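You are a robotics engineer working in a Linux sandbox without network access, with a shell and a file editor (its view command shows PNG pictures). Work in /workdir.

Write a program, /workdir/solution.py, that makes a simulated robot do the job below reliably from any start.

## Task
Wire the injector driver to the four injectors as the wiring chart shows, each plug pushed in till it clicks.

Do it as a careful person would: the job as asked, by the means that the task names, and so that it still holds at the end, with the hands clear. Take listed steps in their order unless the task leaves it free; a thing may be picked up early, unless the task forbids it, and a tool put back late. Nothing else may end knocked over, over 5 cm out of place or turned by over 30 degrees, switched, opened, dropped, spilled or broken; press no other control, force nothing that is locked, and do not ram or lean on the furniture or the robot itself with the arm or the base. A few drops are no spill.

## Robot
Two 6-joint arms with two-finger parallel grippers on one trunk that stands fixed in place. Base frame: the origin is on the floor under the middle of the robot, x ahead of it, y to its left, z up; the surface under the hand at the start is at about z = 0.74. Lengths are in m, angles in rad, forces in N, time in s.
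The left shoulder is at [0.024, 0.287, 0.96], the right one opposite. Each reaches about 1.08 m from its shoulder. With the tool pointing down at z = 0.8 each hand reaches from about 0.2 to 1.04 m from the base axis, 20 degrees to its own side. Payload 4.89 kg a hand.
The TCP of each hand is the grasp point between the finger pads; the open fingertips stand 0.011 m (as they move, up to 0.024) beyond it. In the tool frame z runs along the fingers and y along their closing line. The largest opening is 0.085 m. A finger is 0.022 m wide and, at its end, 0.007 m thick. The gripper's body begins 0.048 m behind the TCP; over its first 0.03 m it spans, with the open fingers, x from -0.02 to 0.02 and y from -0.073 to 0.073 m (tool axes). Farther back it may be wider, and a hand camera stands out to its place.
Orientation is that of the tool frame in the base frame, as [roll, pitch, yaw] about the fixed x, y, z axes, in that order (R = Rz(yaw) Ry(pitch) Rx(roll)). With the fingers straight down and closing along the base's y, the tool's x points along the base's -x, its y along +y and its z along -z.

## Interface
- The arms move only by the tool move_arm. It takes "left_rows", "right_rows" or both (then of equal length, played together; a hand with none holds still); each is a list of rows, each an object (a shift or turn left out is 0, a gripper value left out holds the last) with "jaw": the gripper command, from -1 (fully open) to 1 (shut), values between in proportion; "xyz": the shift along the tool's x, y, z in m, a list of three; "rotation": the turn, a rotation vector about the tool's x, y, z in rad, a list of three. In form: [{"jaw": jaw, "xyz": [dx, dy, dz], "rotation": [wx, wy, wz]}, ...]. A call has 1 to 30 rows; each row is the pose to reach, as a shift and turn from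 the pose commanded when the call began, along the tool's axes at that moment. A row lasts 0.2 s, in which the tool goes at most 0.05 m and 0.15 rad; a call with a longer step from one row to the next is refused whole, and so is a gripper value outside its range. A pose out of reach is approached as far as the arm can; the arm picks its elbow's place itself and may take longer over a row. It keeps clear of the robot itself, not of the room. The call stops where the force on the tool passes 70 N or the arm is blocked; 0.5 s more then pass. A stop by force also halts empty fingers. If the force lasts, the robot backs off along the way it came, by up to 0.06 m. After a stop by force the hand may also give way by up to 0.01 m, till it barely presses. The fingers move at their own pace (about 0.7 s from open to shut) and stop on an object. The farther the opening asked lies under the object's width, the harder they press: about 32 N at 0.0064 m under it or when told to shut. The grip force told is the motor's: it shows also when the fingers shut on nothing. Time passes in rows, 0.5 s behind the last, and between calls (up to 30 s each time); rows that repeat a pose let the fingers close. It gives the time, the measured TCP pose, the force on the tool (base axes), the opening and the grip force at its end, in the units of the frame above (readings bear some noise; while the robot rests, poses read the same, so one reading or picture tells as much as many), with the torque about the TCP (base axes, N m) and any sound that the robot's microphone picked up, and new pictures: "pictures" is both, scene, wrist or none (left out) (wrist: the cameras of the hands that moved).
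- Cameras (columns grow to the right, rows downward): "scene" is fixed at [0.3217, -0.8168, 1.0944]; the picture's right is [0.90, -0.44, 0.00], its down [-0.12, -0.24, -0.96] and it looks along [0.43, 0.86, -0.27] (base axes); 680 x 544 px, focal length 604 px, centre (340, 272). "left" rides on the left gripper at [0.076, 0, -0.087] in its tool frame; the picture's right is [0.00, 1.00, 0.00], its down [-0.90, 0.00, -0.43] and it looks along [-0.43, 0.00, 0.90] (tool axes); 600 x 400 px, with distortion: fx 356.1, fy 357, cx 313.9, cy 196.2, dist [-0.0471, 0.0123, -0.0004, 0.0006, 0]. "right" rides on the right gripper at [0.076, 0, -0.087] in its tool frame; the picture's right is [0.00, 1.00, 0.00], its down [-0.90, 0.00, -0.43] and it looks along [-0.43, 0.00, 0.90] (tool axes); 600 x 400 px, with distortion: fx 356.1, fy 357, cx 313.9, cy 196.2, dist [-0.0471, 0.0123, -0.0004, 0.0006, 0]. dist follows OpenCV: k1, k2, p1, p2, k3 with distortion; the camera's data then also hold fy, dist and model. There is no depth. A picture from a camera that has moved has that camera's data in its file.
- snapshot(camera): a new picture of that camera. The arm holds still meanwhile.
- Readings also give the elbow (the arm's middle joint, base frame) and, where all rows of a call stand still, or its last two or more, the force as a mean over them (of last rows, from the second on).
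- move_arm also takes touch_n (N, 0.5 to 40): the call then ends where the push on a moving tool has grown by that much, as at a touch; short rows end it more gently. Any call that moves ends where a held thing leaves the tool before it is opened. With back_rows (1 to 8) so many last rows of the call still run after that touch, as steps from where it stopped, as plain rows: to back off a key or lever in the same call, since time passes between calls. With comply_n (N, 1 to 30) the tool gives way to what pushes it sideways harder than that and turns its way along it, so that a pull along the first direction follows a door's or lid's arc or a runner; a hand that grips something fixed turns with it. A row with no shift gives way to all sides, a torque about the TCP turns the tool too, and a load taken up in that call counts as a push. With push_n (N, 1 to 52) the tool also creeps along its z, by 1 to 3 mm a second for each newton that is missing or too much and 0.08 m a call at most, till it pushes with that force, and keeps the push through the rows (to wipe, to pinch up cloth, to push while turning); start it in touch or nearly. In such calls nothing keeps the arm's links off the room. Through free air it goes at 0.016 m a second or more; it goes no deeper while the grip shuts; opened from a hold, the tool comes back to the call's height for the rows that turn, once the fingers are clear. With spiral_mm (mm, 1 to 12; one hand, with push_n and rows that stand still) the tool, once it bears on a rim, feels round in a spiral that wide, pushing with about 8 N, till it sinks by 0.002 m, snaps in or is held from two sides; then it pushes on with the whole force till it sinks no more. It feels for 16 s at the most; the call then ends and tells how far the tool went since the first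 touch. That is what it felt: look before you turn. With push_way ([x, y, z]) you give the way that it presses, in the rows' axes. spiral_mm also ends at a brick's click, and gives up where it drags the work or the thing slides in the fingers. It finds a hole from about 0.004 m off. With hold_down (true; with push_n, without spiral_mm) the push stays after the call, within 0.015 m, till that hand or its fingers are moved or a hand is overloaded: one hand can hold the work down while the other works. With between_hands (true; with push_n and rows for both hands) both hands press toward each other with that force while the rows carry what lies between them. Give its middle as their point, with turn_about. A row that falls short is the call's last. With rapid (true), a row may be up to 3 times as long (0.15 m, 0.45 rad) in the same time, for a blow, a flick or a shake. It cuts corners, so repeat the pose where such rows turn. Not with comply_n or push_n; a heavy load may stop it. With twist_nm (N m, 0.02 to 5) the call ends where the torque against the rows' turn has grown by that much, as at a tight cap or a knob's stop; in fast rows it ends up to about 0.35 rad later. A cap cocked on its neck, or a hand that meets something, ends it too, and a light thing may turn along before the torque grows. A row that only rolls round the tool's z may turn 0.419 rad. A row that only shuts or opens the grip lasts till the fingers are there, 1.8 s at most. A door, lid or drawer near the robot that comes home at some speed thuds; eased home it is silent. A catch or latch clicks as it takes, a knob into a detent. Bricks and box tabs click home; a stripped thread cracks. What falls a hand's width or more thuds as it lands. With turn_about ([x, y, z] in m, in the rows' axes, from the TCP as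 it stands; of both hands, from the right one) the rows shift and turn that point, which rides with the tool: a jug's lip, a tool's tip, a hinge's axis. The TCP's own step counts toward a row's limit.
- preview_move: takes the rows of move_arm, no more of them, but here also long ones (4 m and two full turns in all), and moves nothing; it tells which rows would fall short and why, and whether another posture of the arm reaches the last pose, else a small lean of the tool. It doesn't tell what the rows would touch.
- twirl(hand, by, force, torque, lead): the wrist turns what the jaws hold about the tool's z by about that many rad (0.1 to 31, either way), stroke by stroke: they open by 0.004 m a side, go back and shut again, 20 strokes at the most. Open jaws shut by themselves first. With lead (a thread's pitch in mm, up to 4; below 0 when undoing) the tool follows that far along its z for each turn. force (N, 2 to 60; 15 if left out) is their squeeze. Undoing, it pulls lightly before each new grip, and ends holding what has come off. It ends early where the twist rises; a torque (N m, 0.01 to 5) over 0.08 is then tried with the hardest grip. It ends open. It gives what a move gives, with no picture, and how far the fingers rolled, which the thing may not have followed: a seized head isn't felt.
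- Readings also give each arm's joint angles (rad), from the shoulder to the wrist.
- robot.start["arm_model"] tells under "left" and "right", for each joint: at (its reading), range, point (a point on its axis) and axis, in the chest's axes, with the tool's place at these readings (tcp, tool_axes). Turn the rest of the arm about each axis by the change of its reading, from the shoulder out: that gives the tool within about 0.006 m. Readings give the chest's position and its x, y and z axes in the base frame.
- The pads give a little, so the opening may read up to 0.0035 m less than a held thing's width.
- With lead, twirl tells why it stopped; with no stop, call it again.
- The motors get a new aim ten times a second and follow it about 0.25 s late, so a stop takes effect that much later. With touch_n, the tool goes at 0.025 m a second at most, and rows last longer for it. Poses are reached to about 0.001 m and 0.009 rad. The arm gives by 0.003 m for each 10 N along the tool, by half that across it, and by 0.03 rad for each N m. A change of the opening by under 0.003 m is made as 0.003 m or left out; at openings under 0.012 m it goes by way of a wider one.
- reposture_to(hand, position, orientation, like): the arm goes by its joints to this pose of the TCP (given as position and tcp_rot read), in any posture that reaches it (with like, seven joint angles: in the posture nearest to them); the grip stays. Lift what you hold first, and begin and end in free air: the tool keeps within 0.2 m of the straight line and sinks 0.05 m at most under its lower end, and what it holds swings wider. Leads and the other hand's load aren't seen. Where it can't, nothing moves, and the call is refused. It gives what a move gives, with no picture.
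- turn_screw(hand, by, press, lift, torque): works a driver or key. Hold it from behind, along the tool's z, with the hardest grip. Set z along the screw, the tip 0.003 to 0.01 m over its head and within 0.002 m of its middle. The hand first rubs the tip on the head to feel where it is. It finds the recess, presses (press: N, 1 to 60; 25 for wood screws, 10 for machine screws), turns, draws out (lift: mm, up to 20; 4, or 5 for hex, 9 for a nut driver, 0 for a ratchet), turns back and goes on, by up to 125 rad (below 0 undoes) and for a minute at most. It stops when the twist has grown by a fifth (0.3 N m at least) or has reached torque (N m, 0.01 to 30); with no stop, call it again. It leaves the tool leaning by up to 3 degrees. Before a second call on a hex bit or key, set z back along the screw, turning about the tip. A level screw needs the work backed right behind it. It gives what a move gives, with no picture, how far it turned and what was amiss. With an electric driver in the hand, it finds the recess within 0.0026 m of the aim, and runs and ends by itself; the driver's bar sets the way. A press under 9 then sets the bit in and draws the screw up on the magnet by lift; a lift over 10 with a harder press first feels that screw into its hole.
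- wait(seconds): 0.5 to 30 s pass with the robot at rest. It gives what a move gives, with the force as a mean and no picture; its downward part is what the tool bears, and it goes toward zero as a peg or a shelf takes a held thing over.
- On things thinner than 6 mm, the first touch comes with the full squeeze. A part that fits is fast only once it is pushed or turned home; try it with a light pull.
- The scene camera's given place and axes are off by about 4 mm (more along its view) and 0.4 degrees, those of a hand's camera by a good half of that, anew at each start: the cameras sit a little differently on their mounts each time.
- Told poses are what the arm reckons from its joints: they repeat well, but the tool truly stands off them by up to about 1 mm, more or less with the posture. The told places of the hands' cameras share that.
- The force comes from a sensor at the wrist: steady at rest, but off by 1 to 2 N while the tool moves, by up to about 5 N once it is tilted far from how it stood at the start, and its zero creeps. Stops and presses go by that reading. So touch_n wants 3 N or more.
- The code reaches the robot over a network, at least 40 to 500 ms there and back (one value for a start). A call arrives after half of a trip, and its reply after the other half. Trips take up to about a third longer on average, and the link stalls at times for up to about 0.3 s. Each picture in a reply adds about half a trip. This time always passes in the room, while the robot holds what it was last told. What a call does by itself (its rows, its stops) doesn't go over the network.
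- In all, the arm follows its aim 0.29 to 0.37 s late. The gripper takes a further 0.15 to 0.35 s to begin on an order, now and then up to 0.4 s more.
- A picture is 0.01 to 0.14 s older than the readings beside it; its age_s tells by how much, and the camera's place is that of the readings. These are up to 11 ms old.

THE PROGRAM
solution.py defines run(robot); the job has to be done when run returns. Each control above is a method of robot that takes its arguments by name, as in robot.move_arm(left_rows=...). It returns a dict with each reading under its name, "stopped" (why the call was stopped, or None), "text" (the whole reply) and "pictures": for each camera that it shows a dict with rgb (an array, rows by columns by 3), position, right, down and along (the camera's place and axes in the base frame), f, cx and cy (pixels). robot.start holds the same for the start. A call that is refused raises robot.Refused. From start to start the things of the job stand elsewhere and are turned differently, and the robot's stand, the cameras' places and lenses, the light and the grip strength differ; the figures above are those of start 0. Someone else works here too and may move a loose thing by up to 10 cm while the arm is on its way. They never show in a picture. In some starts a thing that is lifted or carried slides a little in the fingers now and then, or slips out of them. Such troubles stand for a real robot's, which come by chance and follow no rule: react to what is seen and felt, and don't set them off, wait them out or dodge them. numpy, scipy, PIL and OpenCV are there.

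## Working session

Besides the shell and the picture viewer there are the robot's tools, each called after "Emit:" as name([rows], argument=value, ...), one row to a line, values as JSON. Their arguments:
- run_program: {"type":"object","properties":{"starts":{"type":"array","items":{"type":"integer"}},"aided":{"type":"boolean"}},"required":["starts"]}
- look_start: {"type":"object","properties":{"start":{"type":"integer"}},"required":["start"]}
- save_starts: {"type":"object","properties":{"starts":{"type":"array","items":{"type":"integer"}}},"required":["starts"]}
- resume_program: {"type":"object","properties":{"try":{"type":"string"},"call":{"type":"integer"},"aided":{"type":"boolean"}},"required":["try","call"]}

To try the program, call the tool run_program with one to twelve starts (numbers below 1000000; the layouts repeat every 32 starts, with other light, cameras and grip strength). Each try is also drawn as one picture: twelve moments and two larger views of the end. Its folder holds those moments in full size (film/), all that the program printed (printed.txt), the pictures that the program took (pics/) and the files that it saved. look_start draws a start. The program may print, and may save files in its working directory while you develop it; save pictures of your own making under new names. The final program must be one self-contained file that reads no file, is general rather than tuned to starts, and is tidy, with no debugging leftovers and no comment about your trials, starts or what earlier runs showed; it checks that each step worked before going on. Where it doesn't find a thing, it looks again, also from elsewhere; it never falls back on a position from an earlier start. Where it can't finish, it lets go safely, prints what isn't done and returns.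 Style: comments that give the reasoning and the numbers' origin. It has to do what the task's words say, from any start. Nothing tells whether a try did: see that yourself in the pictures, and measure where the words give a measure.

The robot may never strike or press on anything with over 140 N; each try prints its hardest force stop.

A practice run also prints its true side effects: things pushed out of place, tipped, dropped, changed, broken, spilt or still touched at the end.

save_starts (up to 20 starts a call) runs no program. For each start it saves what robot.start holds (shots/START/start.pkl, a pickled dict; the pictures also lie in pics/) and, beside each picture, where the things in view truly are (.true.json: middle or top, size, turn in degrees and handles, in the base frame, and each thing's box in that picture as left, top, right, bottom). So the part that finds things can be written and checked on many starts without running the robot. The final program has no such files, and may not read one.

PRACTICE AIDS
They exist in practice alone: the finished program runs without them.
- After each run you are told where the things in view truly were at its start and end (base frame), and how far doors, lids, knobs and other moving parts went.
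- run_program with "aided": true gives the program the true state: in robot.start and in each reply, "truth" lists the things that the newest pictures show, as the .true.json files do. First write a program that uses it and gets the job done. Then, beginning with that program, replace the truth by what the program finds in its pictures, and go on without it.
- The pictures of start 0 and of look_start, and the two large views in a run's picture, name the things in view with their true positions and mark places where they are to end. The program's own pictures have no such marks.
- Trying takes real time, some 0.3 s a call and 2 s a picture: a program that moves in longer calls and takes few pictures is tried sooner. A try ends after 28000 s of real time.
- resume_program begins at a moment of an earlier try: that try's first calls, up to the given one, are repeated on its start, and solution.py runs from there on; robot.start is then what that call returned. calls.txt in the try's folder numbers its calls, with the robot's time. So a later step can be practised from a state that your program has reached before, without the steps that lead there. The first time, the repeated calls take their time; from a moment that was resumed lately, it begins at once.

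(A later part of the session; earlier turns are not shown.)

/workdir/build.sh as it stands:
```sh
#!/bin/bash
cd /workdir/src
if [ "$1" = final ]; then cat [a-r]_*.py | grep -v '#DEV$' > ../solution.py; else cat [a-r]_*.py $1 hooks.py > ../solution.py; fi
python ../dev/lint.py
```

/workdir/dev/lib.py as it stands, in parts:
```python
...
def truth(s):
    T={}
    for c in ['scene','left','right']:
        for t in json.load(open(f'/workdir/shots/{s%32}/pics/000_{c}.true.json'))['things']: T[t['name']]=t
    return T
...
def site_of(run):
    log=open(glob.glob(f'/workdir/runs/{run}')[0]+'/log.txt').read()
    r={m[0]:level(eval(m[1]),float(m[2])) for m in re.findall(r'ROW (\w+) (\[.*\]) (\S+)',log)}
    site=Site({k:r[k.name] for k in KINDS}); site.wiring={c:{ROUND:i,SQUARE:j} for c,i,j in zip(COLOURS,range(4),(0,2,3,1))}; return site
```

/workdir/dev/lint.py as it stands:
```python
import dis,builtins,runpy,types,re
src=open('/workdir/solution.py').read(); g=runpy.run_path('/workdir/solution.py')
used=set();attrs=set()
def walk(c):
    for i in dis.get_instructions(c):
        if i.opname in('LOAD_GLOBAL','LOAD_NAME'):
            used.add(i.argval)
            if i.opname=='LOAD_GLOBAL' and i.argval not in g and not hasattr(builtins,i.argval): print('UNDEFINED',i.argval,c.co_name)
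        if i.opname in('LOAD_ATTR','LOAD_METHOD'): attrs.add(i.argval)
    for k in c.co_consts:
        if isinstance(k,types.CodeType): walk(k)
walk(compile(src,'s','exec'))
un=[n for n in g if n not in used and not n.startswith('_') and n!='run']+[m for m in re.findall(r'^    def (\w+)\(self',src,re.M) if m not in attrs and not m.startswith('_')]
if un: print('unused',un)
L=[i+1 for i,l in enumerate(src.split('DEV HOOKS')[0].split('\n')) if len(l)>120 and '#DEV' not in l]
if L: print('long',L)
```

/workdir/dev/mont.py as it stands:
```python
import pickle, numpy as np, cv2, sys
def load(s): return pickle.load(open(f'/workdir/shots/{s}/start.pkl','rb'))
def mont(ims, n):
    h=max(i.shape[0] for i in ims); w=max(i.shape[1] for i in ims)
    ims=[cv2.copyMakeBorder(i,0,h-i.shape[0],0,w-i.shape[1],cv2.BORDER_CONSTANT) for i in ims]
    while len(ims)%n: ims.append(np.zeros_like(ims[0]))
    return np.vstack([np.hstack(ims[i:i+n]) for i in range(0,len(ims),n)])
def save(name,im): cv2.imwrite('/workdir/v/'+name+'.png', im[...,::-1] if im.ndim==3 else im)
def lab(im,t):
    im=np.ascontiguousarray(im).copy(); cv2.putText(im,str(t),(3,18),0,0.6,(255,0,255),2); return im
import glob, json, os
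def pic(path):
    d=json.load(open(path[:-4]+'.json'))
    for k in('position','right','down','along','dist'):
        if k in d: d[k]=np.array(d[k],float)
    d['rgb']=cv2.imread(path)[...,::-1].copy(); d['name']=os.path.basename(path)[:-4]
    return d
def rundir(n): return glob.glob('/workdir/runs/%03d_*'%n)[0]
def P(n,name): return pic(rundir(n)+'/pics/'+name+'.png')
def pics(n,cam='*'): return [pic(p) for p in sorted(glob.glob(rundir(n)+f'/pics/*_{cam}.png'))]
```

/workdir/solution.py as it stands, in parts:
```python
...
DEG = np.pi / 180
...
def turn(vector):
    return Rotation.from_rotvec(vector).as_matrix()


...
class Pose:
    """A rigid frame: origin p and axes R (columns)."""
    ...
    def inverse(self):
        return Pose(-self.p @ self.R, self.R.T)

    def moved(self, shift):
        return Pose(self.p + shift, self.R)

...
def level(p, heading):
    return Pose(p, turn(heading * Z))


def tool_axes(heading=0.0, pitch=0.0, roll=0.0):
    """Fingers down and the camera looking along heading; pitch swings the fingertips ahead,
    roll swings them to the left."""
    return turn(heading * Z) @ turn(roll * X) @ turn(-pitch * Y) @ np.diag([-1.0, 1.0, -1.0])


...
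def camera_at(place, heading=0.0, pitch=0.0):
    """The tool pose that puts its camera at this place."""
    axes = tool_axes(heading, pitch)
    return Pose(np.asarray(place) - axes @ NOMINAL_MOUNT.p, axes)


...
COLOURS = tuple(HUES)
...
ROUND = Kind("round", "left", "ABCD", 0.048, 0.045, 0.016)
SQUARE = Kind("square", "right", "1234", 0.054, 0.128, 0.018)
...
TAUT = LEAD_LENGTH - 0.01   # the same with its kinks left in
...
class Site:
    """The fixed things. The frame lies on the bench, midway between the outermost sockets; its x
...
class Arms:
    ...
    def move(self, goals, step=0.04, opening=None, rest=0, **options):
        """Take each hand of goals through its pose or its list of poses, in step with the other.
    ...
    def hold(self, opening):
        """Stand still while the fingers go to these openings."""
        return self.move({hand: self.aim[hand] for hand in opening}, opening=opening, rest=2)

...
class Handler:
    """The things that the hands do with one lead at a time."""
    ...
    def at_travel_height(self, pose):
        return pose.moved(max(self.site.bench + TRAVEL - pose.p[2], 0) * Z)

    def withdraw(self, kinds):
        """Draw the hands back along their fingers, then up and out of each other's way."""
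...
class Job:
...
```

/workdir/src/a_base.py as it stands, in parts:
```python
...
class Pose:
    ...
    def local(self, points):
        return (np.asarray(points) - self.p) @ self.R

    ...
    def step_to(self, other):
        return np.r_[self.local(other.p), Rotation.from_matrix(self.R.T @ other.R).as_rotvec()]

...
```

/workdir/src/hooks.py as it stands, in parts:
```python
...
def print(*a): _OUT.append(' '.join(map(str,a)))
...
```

```bash
cd /workdir; ls src dev old; cat dev/lib.py; grep 'ROW\|pitch\|order\|held\|slide' runs/022_start123/log.txt | head -30; sed -n 1,40p src/b_sockets.py
```

```text
dev:
F.pkl
base0.py
c0.pkl
ed.py
geo.py
ims.py
lg.sh
lib.py
lint.py
m1.py
m2.py
m3.py
m4.py
m5.py
mont.py
s2.sh
show.py
sm.sh
stats.py
t1.py
t10.py
t11.py
t12.py
t13.py
t14.py
t15.py
t16.py
t17.py
t18.py
t19.py
t2.py
t20.py
t3.py
t4.py
t5.py
t6.py
t7.py
t8.py
t9.py
top.py

old:
n_work.py
v21
x_exp.py

src:
a_base.py
b_sockets.py
c_chart.py
d_plugs.py
e_site.py
f_layout.py
g_grips.py
h_plan.py
hooks.py
m_motion.py
n_look.py
o_work.py
p_job.py
from mont import *
import time
np.set_printoptions(suppress=True,linewidth=160)
for _f in sorted(glob.glob('/workdir/src/[a-r]_*.py')): exec(compile(open(_f).read(),_f,'exec'))
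class views:
    def __init__(s,run): s.D=pickle.load(open(glob.glob(f'/workdir/runs/{run}')[0]+'/views.pkl','rb'))
    def __len__(s): return len(s.D)
    def __getitem__(s,i):
        if isinstance(i,slice): return [s[k] for k in range(len(s))[i]]
        d=s.D[i]; p=dict(d['pic']); p['rgb']=cv2.imdecode(np.frombuffer(p['rgb'],np.uint8),1)
        v=View(p,Pose(*d['tool'])*Pose(*d['mount']),d['white']); v.d=d; v.tool=Pose(*d['tool']); v.n=d['n']; v.tag=d['tag']; v.hand=d['hand']; v.raw=p['rgb']; return v
def truth(s):
    T={}
    for c in ['scene','left','right']:
        for t in json.load(open(f'/workdir/shots/{s%32}/pics/000_{c}.true.json'))['things']: T[t['name']]=t
    return T
def wb(v,v0=None):
    b=np.median(np.float32((v0 or v).picture['rgb'])[20:200,150:450].reshape(-1,3),0); w=b/b[1]/BENCH_COLOUR
    u=View(v.picture,v.camera,w); return u
def drawplug(im,v,pl,Zm=1,col=(255,0,255)):
    for sh in(BODY_SHAPE[pl.kind],BOOT_SHAPE):
        px=outline(v,sh,pl.pose)[1]; cv2.polylines(im,[np.int32(((px+.5)*Zm-.5)*16)],True,col,1,cv2.LINE_AA,4)
import re
def site_of(run):
    log=open(glob.glob(f'/workdir/runs/{run}')[0]+'/log.txt').read()
    r={m[0]:level(eval(m[1]),float(m[2])) for m in re.findall(r'ROW (\w+) (\[.*\]) (\S+)',log)}
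    site=Site({k:r[k.name] for k in KINDS}); site.wiring={c:{ROUND:i,SQUARE:j} for c,i,j in zip(COLOURS,range(4),(0,2,3,1))}; return site
  ROW square [0.814, -0.1612, 0.8674] -0.0016
  ROW round [0.8149, 0.13, 0.7852] 0.0007
  pitch [7, 7, 7, 7, 7, 7, 7, 7]
  order ('yellow', 'red', 'green', 'blue') 0.27 1
drag red square yaw 90 pitch 10 back 0 [ -42. -145.] to [-120. -245.]
  order ('yellow', 'red', 'green', 'blue') 0.0 0
  slide yellow square 0.83 [  1.2  -0.   -1.1   1.8 -23.1  -4.8]
  held yellow square 0.79 [  0.6  -0.1  -0.5   4.1 -16.5  -7.4] True was [-3.0, -0.0, 19.3] grip 28.8
  slide yellow round 0.68 [-0.3 -0.   1.  -0.4 -1.9  3.8]
  held yellow round 0.7 [  0.4  -0.    0.3  -0.7 -10.8   4.8] False was [-2.8, 0.0, 18.8] grip 28.6
  order ('red', 'green', 'blue') 0.0 0
  slide red square 0.81 [  0.5  -0.   -0.9   1.7 -55.6  -3.2]
  held red square 0.79 [ -0.2   0.   -0.2   3.3 -44.6  -3.6] True was [-3.7, -0.0, 18.7] grip 28.9
  slide red round 0.72 [  0.3  -0.1   0.1  -0.2 -72.4   2.1]
  held red round 0.71 [  0.3  -0.1   0.1  -0.1 -73.5   2.2] False was [-3.2, 0.0, 19.0] grip 29.2
  order ('green', 'blue') 0.0 0
  #203 t286 bring | r [604.4 -248.7 828.0] e[19.1 17.9 -0.2] a34 F[0.3 -0.1 0.6] w0.0 | l [590.4 243.8 828.7] e[4.8 16.6 0.2] a36 F[0.8 0.7 -0.5] w15.8 !! stopped in row 4 (right hand): the held thing left the tool; the commanded pose is now the measured one
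  order ('green', 'blue') 0.19 1
drag green square yaw -90 pitch 10 back 0 [-191. -114.] to [-210. -245.]
  order ('green', 'blue') 0.19 1
drag green square yaw -90 pitch 18 back 0 [-195. -110.] to [-210. -245.]
  order ('green', 'blue') 0.0 0
drag green square yaw -90 pitch -40 back 0 [-200. -275.] to [-200. -275.]
  order ('green', 'blue') 0.0 0
drag green square yaw -90 pitch -40 back 0 [-201. -275.] to [-201. -275.]
  order ('blue', 'green') 0.0 0
  slide blue square 0.81 [  1.2  -0.1  -1.9   8.9 -92.9  -8. ]
  held blue square 0.79 [  0.5  -0.2  -1.1  10.2 -85.5 -11. ] True was [-3.0, 0.0, 22.3] grip 29.0
  slide blue round 0.59 [-1.1 -0.1  1.  -0.5 -1.3 -1.8]
  held blue round 0.61 [ -0.3  -0.1   0.2  -0.7 -12.   -1.5] False was [-2.9, -0.0, 18.5] grip 29.0
# ---------------------------------------------------------------- sockets

@dataclass(frozen=True)
class Kind:
    """One end of a lead, and the row of sockets that takes it."""
    name: str
    hand: str
    labels: str         # printed by the sockets, from the robot's left to its right
    pitch: float        # from socket to socket
    height: float       # of the sockets over the bench
    width: float        # of the plug's body


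ROUND = Kind("round", "left", "ABCD", 0.048, 0.045, 0.016)
SQUARE = Kind("square", "right", "1234", 0.054, 0.128, 0.018)
KINDS = (SQUARE, ROUND)
MATE = {ROUND: SQUARE, SQUARE: ROUND}
SIDE = {ROUND: 1, SQUARE: -1}                       # the driver stands to the left of the injectors
ENDS = list(itertools.product(COLOURS, KINDS))      # an end of a lead is its colour and its kind


def socket_poses(kind, row):
    """The four sockets of a row. Like the row's, their x points into the face."""
    return [row.moved(row.R[:, 1] * kind.pitch * (1.5 - i)) for i in range(4)]


def face_grid(half, step):
    ticks = np.arange(-round(half / step), round(half / step) + 1) * step
    return ticks[None, :, None] * Y + ticks[:, None, None] * Z


def socket_pattern(kind, grid):
    """How a socket looks: a dark 9.5 mm hole in a grey panel, or a black 13.4 x 8 mm slot with
    a darker lip in a light 22 x 18 mm plate on a black head."""
    y, z = abs(grid[..., 1]), abs(grid[..., 2])

    def inside(distance):
        return np.clip(0.5 - distance / 0.0008, 0, 1)

    if kind is ROUND:
```

```bash
cd /workdir; cp solution.py old/solution_dev22.py; cat > src/x_exp.py <<'EOF'

def _restore(robot, run):
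    import pickle, re
    log=open(f'/workdir/runs/{run}/log.txt').read()
    r={m[0]:level(eval(m[1]),float(m[2])) for m in re.findall(r'ROW (\w+) (\[.*\]) (\S+)',log)}
    return r

def run(robot):
    job=Job(robot); arms=job.arms
    site=job.site=Site({SQUARE:level([0.814,-0.1612,0.8674],-0.0016),ROUND:level([0.8149,0.13,0.7852],0.0007)})
    site.wiring={c:{ROUND:i,SQUARE:j} for c,i,j in zip(COLOURS,range(4),(0,2,3,1))}
    h=job.handler=Handler(arms,site,job.progress)
    h.held[ROUND]=Pose([-0.003,0,0.019],tool_axes(0,7*DEG).T)
    n=[0]
    def snap():
        p=robot.snapshot(camera='right')['pictures']['right']; cv2.imwrite(f'e{n[0]:02d}.png',np.asarray(p['rgb'])[...,::-1]); n[0]+=1
    arms.hold({'right':0.028}); snap(); h.withdraw([SQUARE])
    arms.move({'right':camera_at(site.frame([-0.45,-0.33,0.2]),40*DEG,35*DEG)},opening={'right':0.085}); snap()
    kind=ROUND; down=level([0.6145,0.227,0.748],np.pi/2); tilt=0.3
    way_down = [Pose(down(TAUT * np.array([np.cos(angle) - 1, 0, 0.94 * np.sin(angle)])),
                     down.R @ turn(tilt * angle * Y)) * h.held[kind].inverse() for angle in np.arange(72, 0, -12) * DEG]
    start, top = arms.aim[kind.hand], way_down[0]
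    for p in [h.at_travel_height(start), top.moved(0.2 * down.R[:, 0]), top.moved(0.1 * down.R[:, 0]), top]:
        arms.move({kind.hand:p},touch_n=7); snap()
    for p in way_down[1:]:
        arms.move({kind.hand:p},0.02); snap()
EOF
./build.sh x_exp.py
```

```text
long [1653]
```

Emit:
resume_program(try="022_start123", call=203)

```text
start 123: the program ran to its end; ended at 339 s after 23 calls; force stops 0; side effects: wr green lead a is still touched; picture: runs/023_start123/film.png
truly, at the start (base frame, m): red injector lead middle [0.733, 0.091, 0.743]; red round plug middle [0.693, 0.346, 0.748], turned 9.0 degrees; red square plug middle [0.772, -0.163, 0.748], turned -171.0 degrees; yellow injector lead middle [0.654, -0.106, 0.744]; yellow round plug middle [0.754, 0.118, 0.748], turned -40.0 degrees; yellow square plug middle [0.636, -0.358, 0.748], turned -178.0 degrees; green injector lead middle [0.633, 0.05, 0.743]; green round plug middle [0.603, 0.306, 0.748], turned 5.0 degrees; green square plug middle [0.665, -0.205, 0.748], turned -173.0 degrees; blue injector lead middle [0.564, 0.061, 0.743]; blue round plug middle [0.558, 0.319, 0.748], turned 1.0 degrees; blue square plug middle [0.57, -0.196, 0.748], turned -179.0 degrees
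truly, at the end (base frame, m): red injector lead middle [0.695, 0.059, 0.787]; red round plug middle [0.801, 0.202, 0.785], turned -90.0 degrees; red square plug middle [0.801, -0.079, 0.868], turned -90.0 degrees; yellow injector lead middle [0.707, -0.017, 0.796]; yellow round plug middle [0.801, 0.154, 0.785], turned -90.0 degrees; yellow square plug middle [0.801, -0.187, 0.868], turned -91.0 degrees; green injector lead middle [0.621, -0.026, 0.832]; green round plug middle [0.614, 0.215, 0.846], turned 0.0 degrees; green square plug middle [0.622, -0.13, 0.753], turned -178.0 degrees; blue injector lead middle [0.564, 0.061, 0.743]; blue round plug middle [0.558, 0.319, 0.748], turned 1.0 degrees; blue square plug middle [0.57, -0.196, 0.748], turned -179.0 degrees; yellow inlet cap middle [0.733, 0.565, 0.749], turned -90.0 degrees; red outlet cap middle [0.675, 0.62, 0.752], turned -90.0 degrees; brass restrictor middle [0.808, 0.589, 0.757], turned -90.0 degrees; red outlet cap middle [0.733, 0.62, 0.752], turned -90.0 degrees
 | cpu 0
```

```bash
cd /workdir/dev; cat mont.py; python -c "
from mont import *
ims=[lab(cv2.resize(cv2.imread(f)[...,::-1],None,fx=.75,fy=.75),f[-7:-4]) for f in sorted(glob.glob('/workdir/runs/023_start123/e*.png'))]
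save('a',mont(ims,3))"
```

```text
import pickle, numpy as np, cv2, sys
def load(s): return pickle.load(open(f'/workdir/shots/{s}/start.pkl','rb'))
def mont(ims, n):
    h=max(i.shape[0] for i in ims); w=max(i.shape[1] for i in ims)
    ims=[cv2.copyMakeBorder(i,0,h-i.shape[0],0,w-i.shape[1],cv2.BORDER_CONSTANT) for i in ims]
    while len(ims)%n: ims.append(np.zeros_like(ims[0]))
    return np.vstack([np.hstack(ims[i:i+n]) for i in range(0,len(ims),n)])
def save(name,im): cv2.imwrite('/workdir/v/'+name+'.png', im[...,::-1] if im.ndim==3 else im)
def lab(im,t):
    im=np.ascontiguousarray(im).copy(); cv2.putText(im,str(t),(3,18),0,0.6,(255,0,255),2); return im
import glob, json, os
def pic(path):
    d=json.load(open(path[:-4]+'.json'))
    for k in('position','right','down','along','dist'):
        if k in d: d[k]=np.array(d[k],float)
    d['rgb']=cv2.imread(path)[...,::-1].copy(); d['name']=os.path.basename(path)[:-4]
    return d
def rundir(n): return glob.glob('/workdir/runs/%03d_*'%n)[0]
def P(n,name): return pic(rundir(n)+'/pics/'+name+'.png')
def pics(n,cam='*'): return [pic(p) for p in sorted(glob.glob(rundir(n)+f'/pics/*_{cam}.png'))]
```

View /workdir/v/a.png

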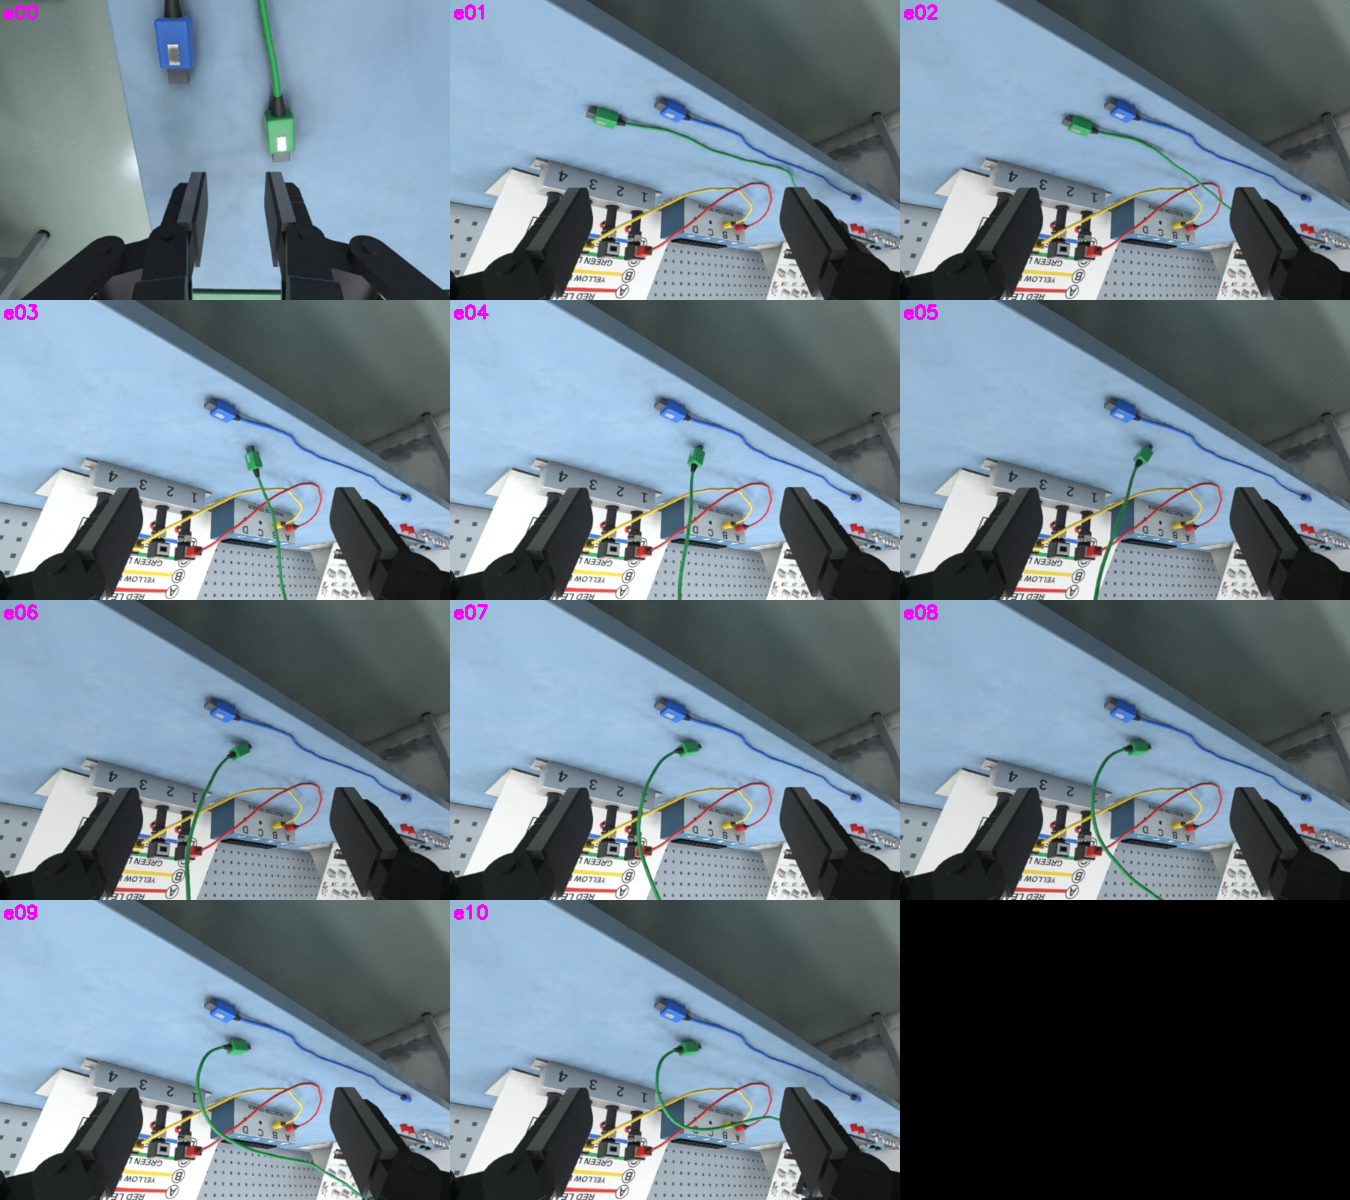

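```bash
cd /workdir; cat runs/0{19,20,21,22}_*/log.txt | grep '^drag' | awk '{print $3,$5,$7,$9}' | sort | uniq -c; cd dev; python - <<'EOF'
from lib import *
P=[]
for r in sorted(glob.glob('/workdir/runs/02[0-2]_*')+glob.glob('/workdir/runs/019_*')):
    s=site_of(os.path.basename(r)); P.append([*s.frame.p[:2],s.frame.heading])
P=np.array(P); print(P.min(0),P.max(0))
# clutter relative to frame
m=[]
for s in range(32):
    T=truth(s); pl=[t for n,t in T.items() if 'plug' not in n and 'lead' not in n]
    if s==0: print(list(T))
for r in sorted(glob.glob('/workdir/runs/02[0-2]_*')+glob.glob('/workdir/runs/019_*')):
    s=site_of(os.path.basename(r)); n=int(r.split('start')[1]); T=truth(n)
    q=[s.frame.local(t.get('middle',t.get('top')))[:2].round(2).tolist() for k,t in T.items() if 'cap' in k or 'restr' in k]
    m+=q
m=np.array(m); print(m[np.argsort(abs(m[:,1]))[:8]])
EOF
```

```text
     54 round -90 10 0
      2 round 0 0 26
      2 square -90 -40 0
      1 square -90 10 0
      1 square -90 18 0
      1 square 0 0 26
      5 square 90 -40 0
     79 square 90 10 0
     10 square 90 18 0
      5 square 90 40 0
[ 0.7137649 -0.1699998 -0.0027   ] [0.86513365 0.03040002 0.0021    ]
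['red injector lead', 'red round plug', 'red square plug', 'yellow injector lead', 'yellow round plug', 'yellow square plug', 'green injector lead', 'green round plug', 'green square plug', 'blue injector lead', 'blue round plug', 'blue square plug']Traceback (most recent call last):
  File "<stdin>", line 13, in <module>
  File "/workdir/src/a_base.py", line 57, in local
    return (np.asarray(points) - self.p) @ self.R
            ~~~~~~~~~~~~~~~~~~~^~~~~~~~
TypeError: unsupported operand type(s) for -: 'NoneType' and 'float'
```

```bash
cd /workdir/dev; python - <<'EOF'
from lib import *
m=[]
for r in sorted(glob.glob('/workdir/runs/02[0-2]_*')+glob.glob('/workdir/runs/019_*')):
    s=site_of(os.path.basename(r)); n=int(r.split('start')[1]); T=truth(n)
    for k,t in T.items():
        if 'plug' not in k and 'lead' not in k:
            p=[v for v in t.values() if isinstance(v,list) and len(v)==3][0]
            m.append((abs(s.frame.local(p)[1]).round(2),s.frame.local(p)[:2].round(2).tolist(),k,n%32,t.get('size')))
for x in sorted(m)[:12]: print(x)
print(load(0)['arm_model']['left'])
EOF
```

```text
(np.float64(0.03), [0.29, -0.03], 'wiring chart', 19, [0.42, 0.193, 0.265])
(np.float64(0.58), [-0.08, 0.58], 'yellow inlet cap', 6, [0.018, 0.018, 0.018])
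(np.float64(0.58), [-0.08, 0.58], 'yellow inlet cap', 6, [0.018, 0.018, 0.018])
(np.float64(0.58), [-0.08, 0.58], 'yellow inlet cap', 15, [0.018, 0.018, 0.018])
(np.float64(0.58), [-0.08, 0.58], 'yellow inlet cap', 17, [0.018, 0.018, 0.018])
(np.float64(0.58), [-0.08, 0.58], 'yellow inlet cap', 17, [0.018, 0.018, 0.018])
(np.float64(0.58), [-0.08, 0.58], 'yellow inlet cap', 18, [0.018, 0.018, 0.018])
(np.float64(0.58), [-0.08, 0.58], 'yellow inlet cap', 18, [0.018, 0.018, 0.018])
(np.float64(0.58), [-0.08, 0.58], 'yellow inlet cap', 21, [0.018, 0.018, 0.018])
(np.float64(0.58), [-0.08, 0.58], 'yellow inlet cap', 23, [0.018, 0.018, 0.018])
(np.float64(0.58), [-0.08, 0.58], 'yellow inlet cap', 24, [0.018, 0.018, 0.018])
(np.float64(0.58), [-0.08, 0.58], 'yellow inlet cap', 27, [0.018, 0.018, 0.018])
{'at': [0.26599, 0.10908, 0.0, 1.60745, 1.71723, 1.57062, 0.26669], 'range': [[-2.96706, 2.96706], [-1.65806, 1.95477], [0.0, 0.0], [0.03491, 2.86234], [-1.15192, 4.76475], [-2.96706, 2.96706], [-3.05433, 3.05433]], 'point': [[0.06, 0.42, 0.0], [0.0237, 0.2869, 0.0], [0.0237, 0.2869, 0.0], [0.1028, 0.4011, 0.4225], [0.477, 0.2991, 0.3656], [0.4436, 0.1766, 0.3656], [0.5402, 0.1503, 0.2657]], 'axis': [[0.0, 0.0, -1.0], [0.2629, 0.9648, 0.0], [0.0, 0.0, 0.0], [0.2629, 0.9648, 0.0], [-0.2629, -0.9648, 0.0], [0.9648, -0.2629, 0.0007], [-0.0007, 0.0003, 1.0]], 'slides': [False, False, False, False, False, False, False], 'tcp': [0.5403, 0.1502, 0.1236], 'tool_axes': [[-1.0, -0.0007, -0.0007], [-0.0007, 1.0, -0.0003], [0.0007, -0.0003, -1.0]]}
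```

```bash
cd /workdir/dev; cat > ik.py <<'EOF'
from lib import *
M=load(0)['arm_model']
def fk(hand,q):
    m=M[hand]; T=Pose([0,0,0.96])
    for a,p,ax,qi in zip(m['at'],m['point'],m['axis'],q):
        R=turn(np.array(ax)*(qi-a)); T=T*Pose(np.array(p)-R@p,R)
    return T*Pose(m['tcp'],np.array(m['tool_axes']).T)
def ik(hand,pose,q0=None):
    m=M[hand]; rg=np.array(m['range'])+[-1e-6,1e-6]
    r=least_squares(lambda q:fk(hand,q).step_to(pose)*[1,1,1,.3,.3,.3],m['at'] if q0 is None else q0,bounds=rg.T,max_nfev=40)
    return r.x,np.linalg.norm(r.fun)
if __name__=='__main__':
  held=Pose([-0.003,0,0.019],tool_axes(0,7*DEG).T)
  for fx,fy in((0.865,-0.17),(0.865,0),(0.79,-0.07),(0.715,-0.17)):
    for ytop in(-0.15,-0.05):
      print(fx,fy,ytop)
      for pit in(0,.3,.6):
        o=[]
        for roll in(0,.3,.6,.9,1.2):
            P=Pose([fx-.22,fy+ytop,1.258],turn(-roll*Y)@turn(np.pi/2*Z)@turn(pit*Y))*held.inverse()
            o.append(round(ik('left',P)[1]*1e3))
        print('  pitch',pit,o)
EOF
python ik.py
```

```text
0.865 -0.17 -0.15
  pitch 0 [168, 132, 96, 70, 45]
  pitch 0.3 [117, 89, 57, 26, 27]
  pitch 0.6 [82, 57, 31, 18, 14]
0.865 -0.17 -0.05
  pitch 0 [121, 89, 46, 36, 11]
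  pitch 0.3 [94, 44, 25, 12, 7]
  pitch 0.6 [37, 22, 9, 2, 1]
0.865 0 -0.15
  pitch 0 [89, 67, 34, 14, 7]
  pitch 0.3 [63, 39, 8, 2, 2]
  pitch 0.6 [41, 17, 2, 1, 0]
0.865 0 -0.05
  pitch 0 [46, 30, 10, 33, 5]
  pitch 0.3 [44, 9, 1, 0, 0]
  pitch 0.6 [16, 3, 4, 0, 1]
0.79 -0.07 -0.15
  pitch 0 [95, 56, 27, 14, 20]
  pitch 0.3 [61, 24, 17, 4, 6]
  pitch 0.6 [26, 4, 3, 27, 0]
0.79 -0.07 -0.05
  pitch 0 [44, 22, 8, 48, 20]
  pitch 0.3 [36, 7, 2, 18, 9]
  pitch 0.6 [13, 1, 11, 0, 0]
0.715 -0.17 -0.15
  pitch 0 [128, 100, 77, 45, 44]
  pitch 0.3 [79, 50, 37, 21, 17]
  pitch 0.6 [35, 20, 9, 7, 3]
0.715 -0.17 -0.05
  pitch 0 [70, 56, 28, 26, 28]
  pitch 0.3 [48, 23, 14, 4, 50]
  pitch 0.6 [15, 2, 3, 1, 4]
```

```bash
cd /workdir/dev; cat ed.py; cat > t21.py <<'EOF'
from ik import *
held=Pose([-0.003,0,0.019],tool_axes(0,7*DEG).T)
for hand,s,F in(('left',1,((0.865,-0.17),(0.865,-0.05),(0.715,-0.17),(0.715,0.03))),('right',-1,((0.865,0.03),(0.715,0.03),(0.715,-0.17)))):
  for fx,fy in F:
    down=level([fx-.23,fy+s*.44,.748],s*np.pi/2)
    for tilt in(0,.4,.8,1.2):
        path=[(TAUT*(np.cos(a)-1),0,.94*TAUT*np.sin(a)) for a in np.arange(12,85,24)*DEG]+[(-.47,0,.52),(-.37,s*.1,.57)]
        q=None;o=[]
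        for p in path:
            P=Pose(down(p),down.R@turn(tilt*p[2]/.5*Y))*held.inverse()
            q,e=ik(hand,P,q); q,e=ik(hand,P,q); o.append(round(e*1e3))
        print(hand,fx,fy,tilt,o)
EOF
python t21.py
```

```text
import re
class F:
    def __init__(s,p): s.p='/workdir/src/'+p; s.t=open(s.p).read()
    def rep(s,a,b):
        assert s.t.count(a)==1,(s.t.count(a),a); s.t=s.t.replace(a,b); s.w()
    def span(s,a,b,new):
        i=s.t.index(a); j=s.t.index(b,i+1); s.t=s.t[:i]+new+s.t[j:]; s.w()
    def fn(s,new):
        "replace the def with the same name and indentation"
        m=re.search(r'^( *)def (\w+)\(',new,re.M); ind,name=m.groups()
        i=re.search(r'^%sdef %s\('%(ind,name),s.t,re.M).start()
        n=re.compile(r'^ {0,%d}\S'%len(ind),re.M).search(s.t,s.t.index('\n',i)); j=n.start() if n else len(s.t)
        tail=s.t[i:j][len(s.t[i:j].rstrip('\n')):]
        s.t=s.t[:i]+new.strip('\n')+tail+s.t[j:]; s.w()
    def w(s): open(s.p,'w').write(s.t)
left 0.865 -0.17 0 [0, 0, 7, 75, 104, 49]
left 0.865 -0.17 0.4 [0, 0, 2, 24, 45, 7]
left 0.865 -0.17 0.8 [0, 0, 0, 8, 5, 13]
left 0.865 -0.17 1.2 [0, 0, 0, 3, 1, 4]
left 0.865 -0.05 0 [0, 0, 0, 31, 52, 3]
left 0.865 -0.05 0.4 [0, 0, 0, 14, 14, 9]
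left 0.865 -0.05 0.8 [0, 0, 0, 0, 1, 4]
left 0.865 -0.05 1.2 [0, 0, 0, 2, 1, 4]
left 0.715 -0.17 0 [0, 0, 0, 26, 52, 7]
left 0.715 -0.17 0.4 [0, 0, 0, 4, 7, 7]
left 0.715 -0.17 0.8 [0, 0, 0, 0, 0, 0]
left 0.715 -0.17 1.2 [0, 0, 0, 1, 1, 3]
left 0.715 0.03 0 [0, 0, 0, 0, 2, 1]
left 0.715 0.03 0.4 [0, 0, 0, 0, 0, 0]
left 0.715 0.03 0.8 [0, 0, 0, 0, 0, 0]
left 0.715 0.03 1.2 [0, 0, 0, 0, 0, 14]
right 0.865 0.03 0 [0, 0, 0, 19, 45, 3]
right 0.865 0.03 0.4 [0, 0, 0, 4, 6, 10]
right 0.865 0.03 0.8 [0, 0, 0, 1, 1, 3]
right 0.865 0.03 1.2 [0, 0, 0, 2, 3, 6]
right 0.715 0.03 0 [0, 0, 0, 2, 8, 3]
right 0.715 0.03 0.4 [0, 0, 0, 0, 0, 0]
right 0.715 0.03 0.8 [0, 0, 0, 0, 0, 0]
right 0.715 0.03 1.2 [0, 0, 0, 0, 1, 10]
right 0.715 -0.17 0 [0, 0, 0, 0, 0, 0]
right 0.715 -0.17 0.4 [0, 0, 0, 0, 0, 0]
right 0.715 -0.17 0.8 [0, 0, 0, 0, 0, 0]
right 0.715 -0.17 1.2 [0, 0, 0, 0, 1, 0]
```

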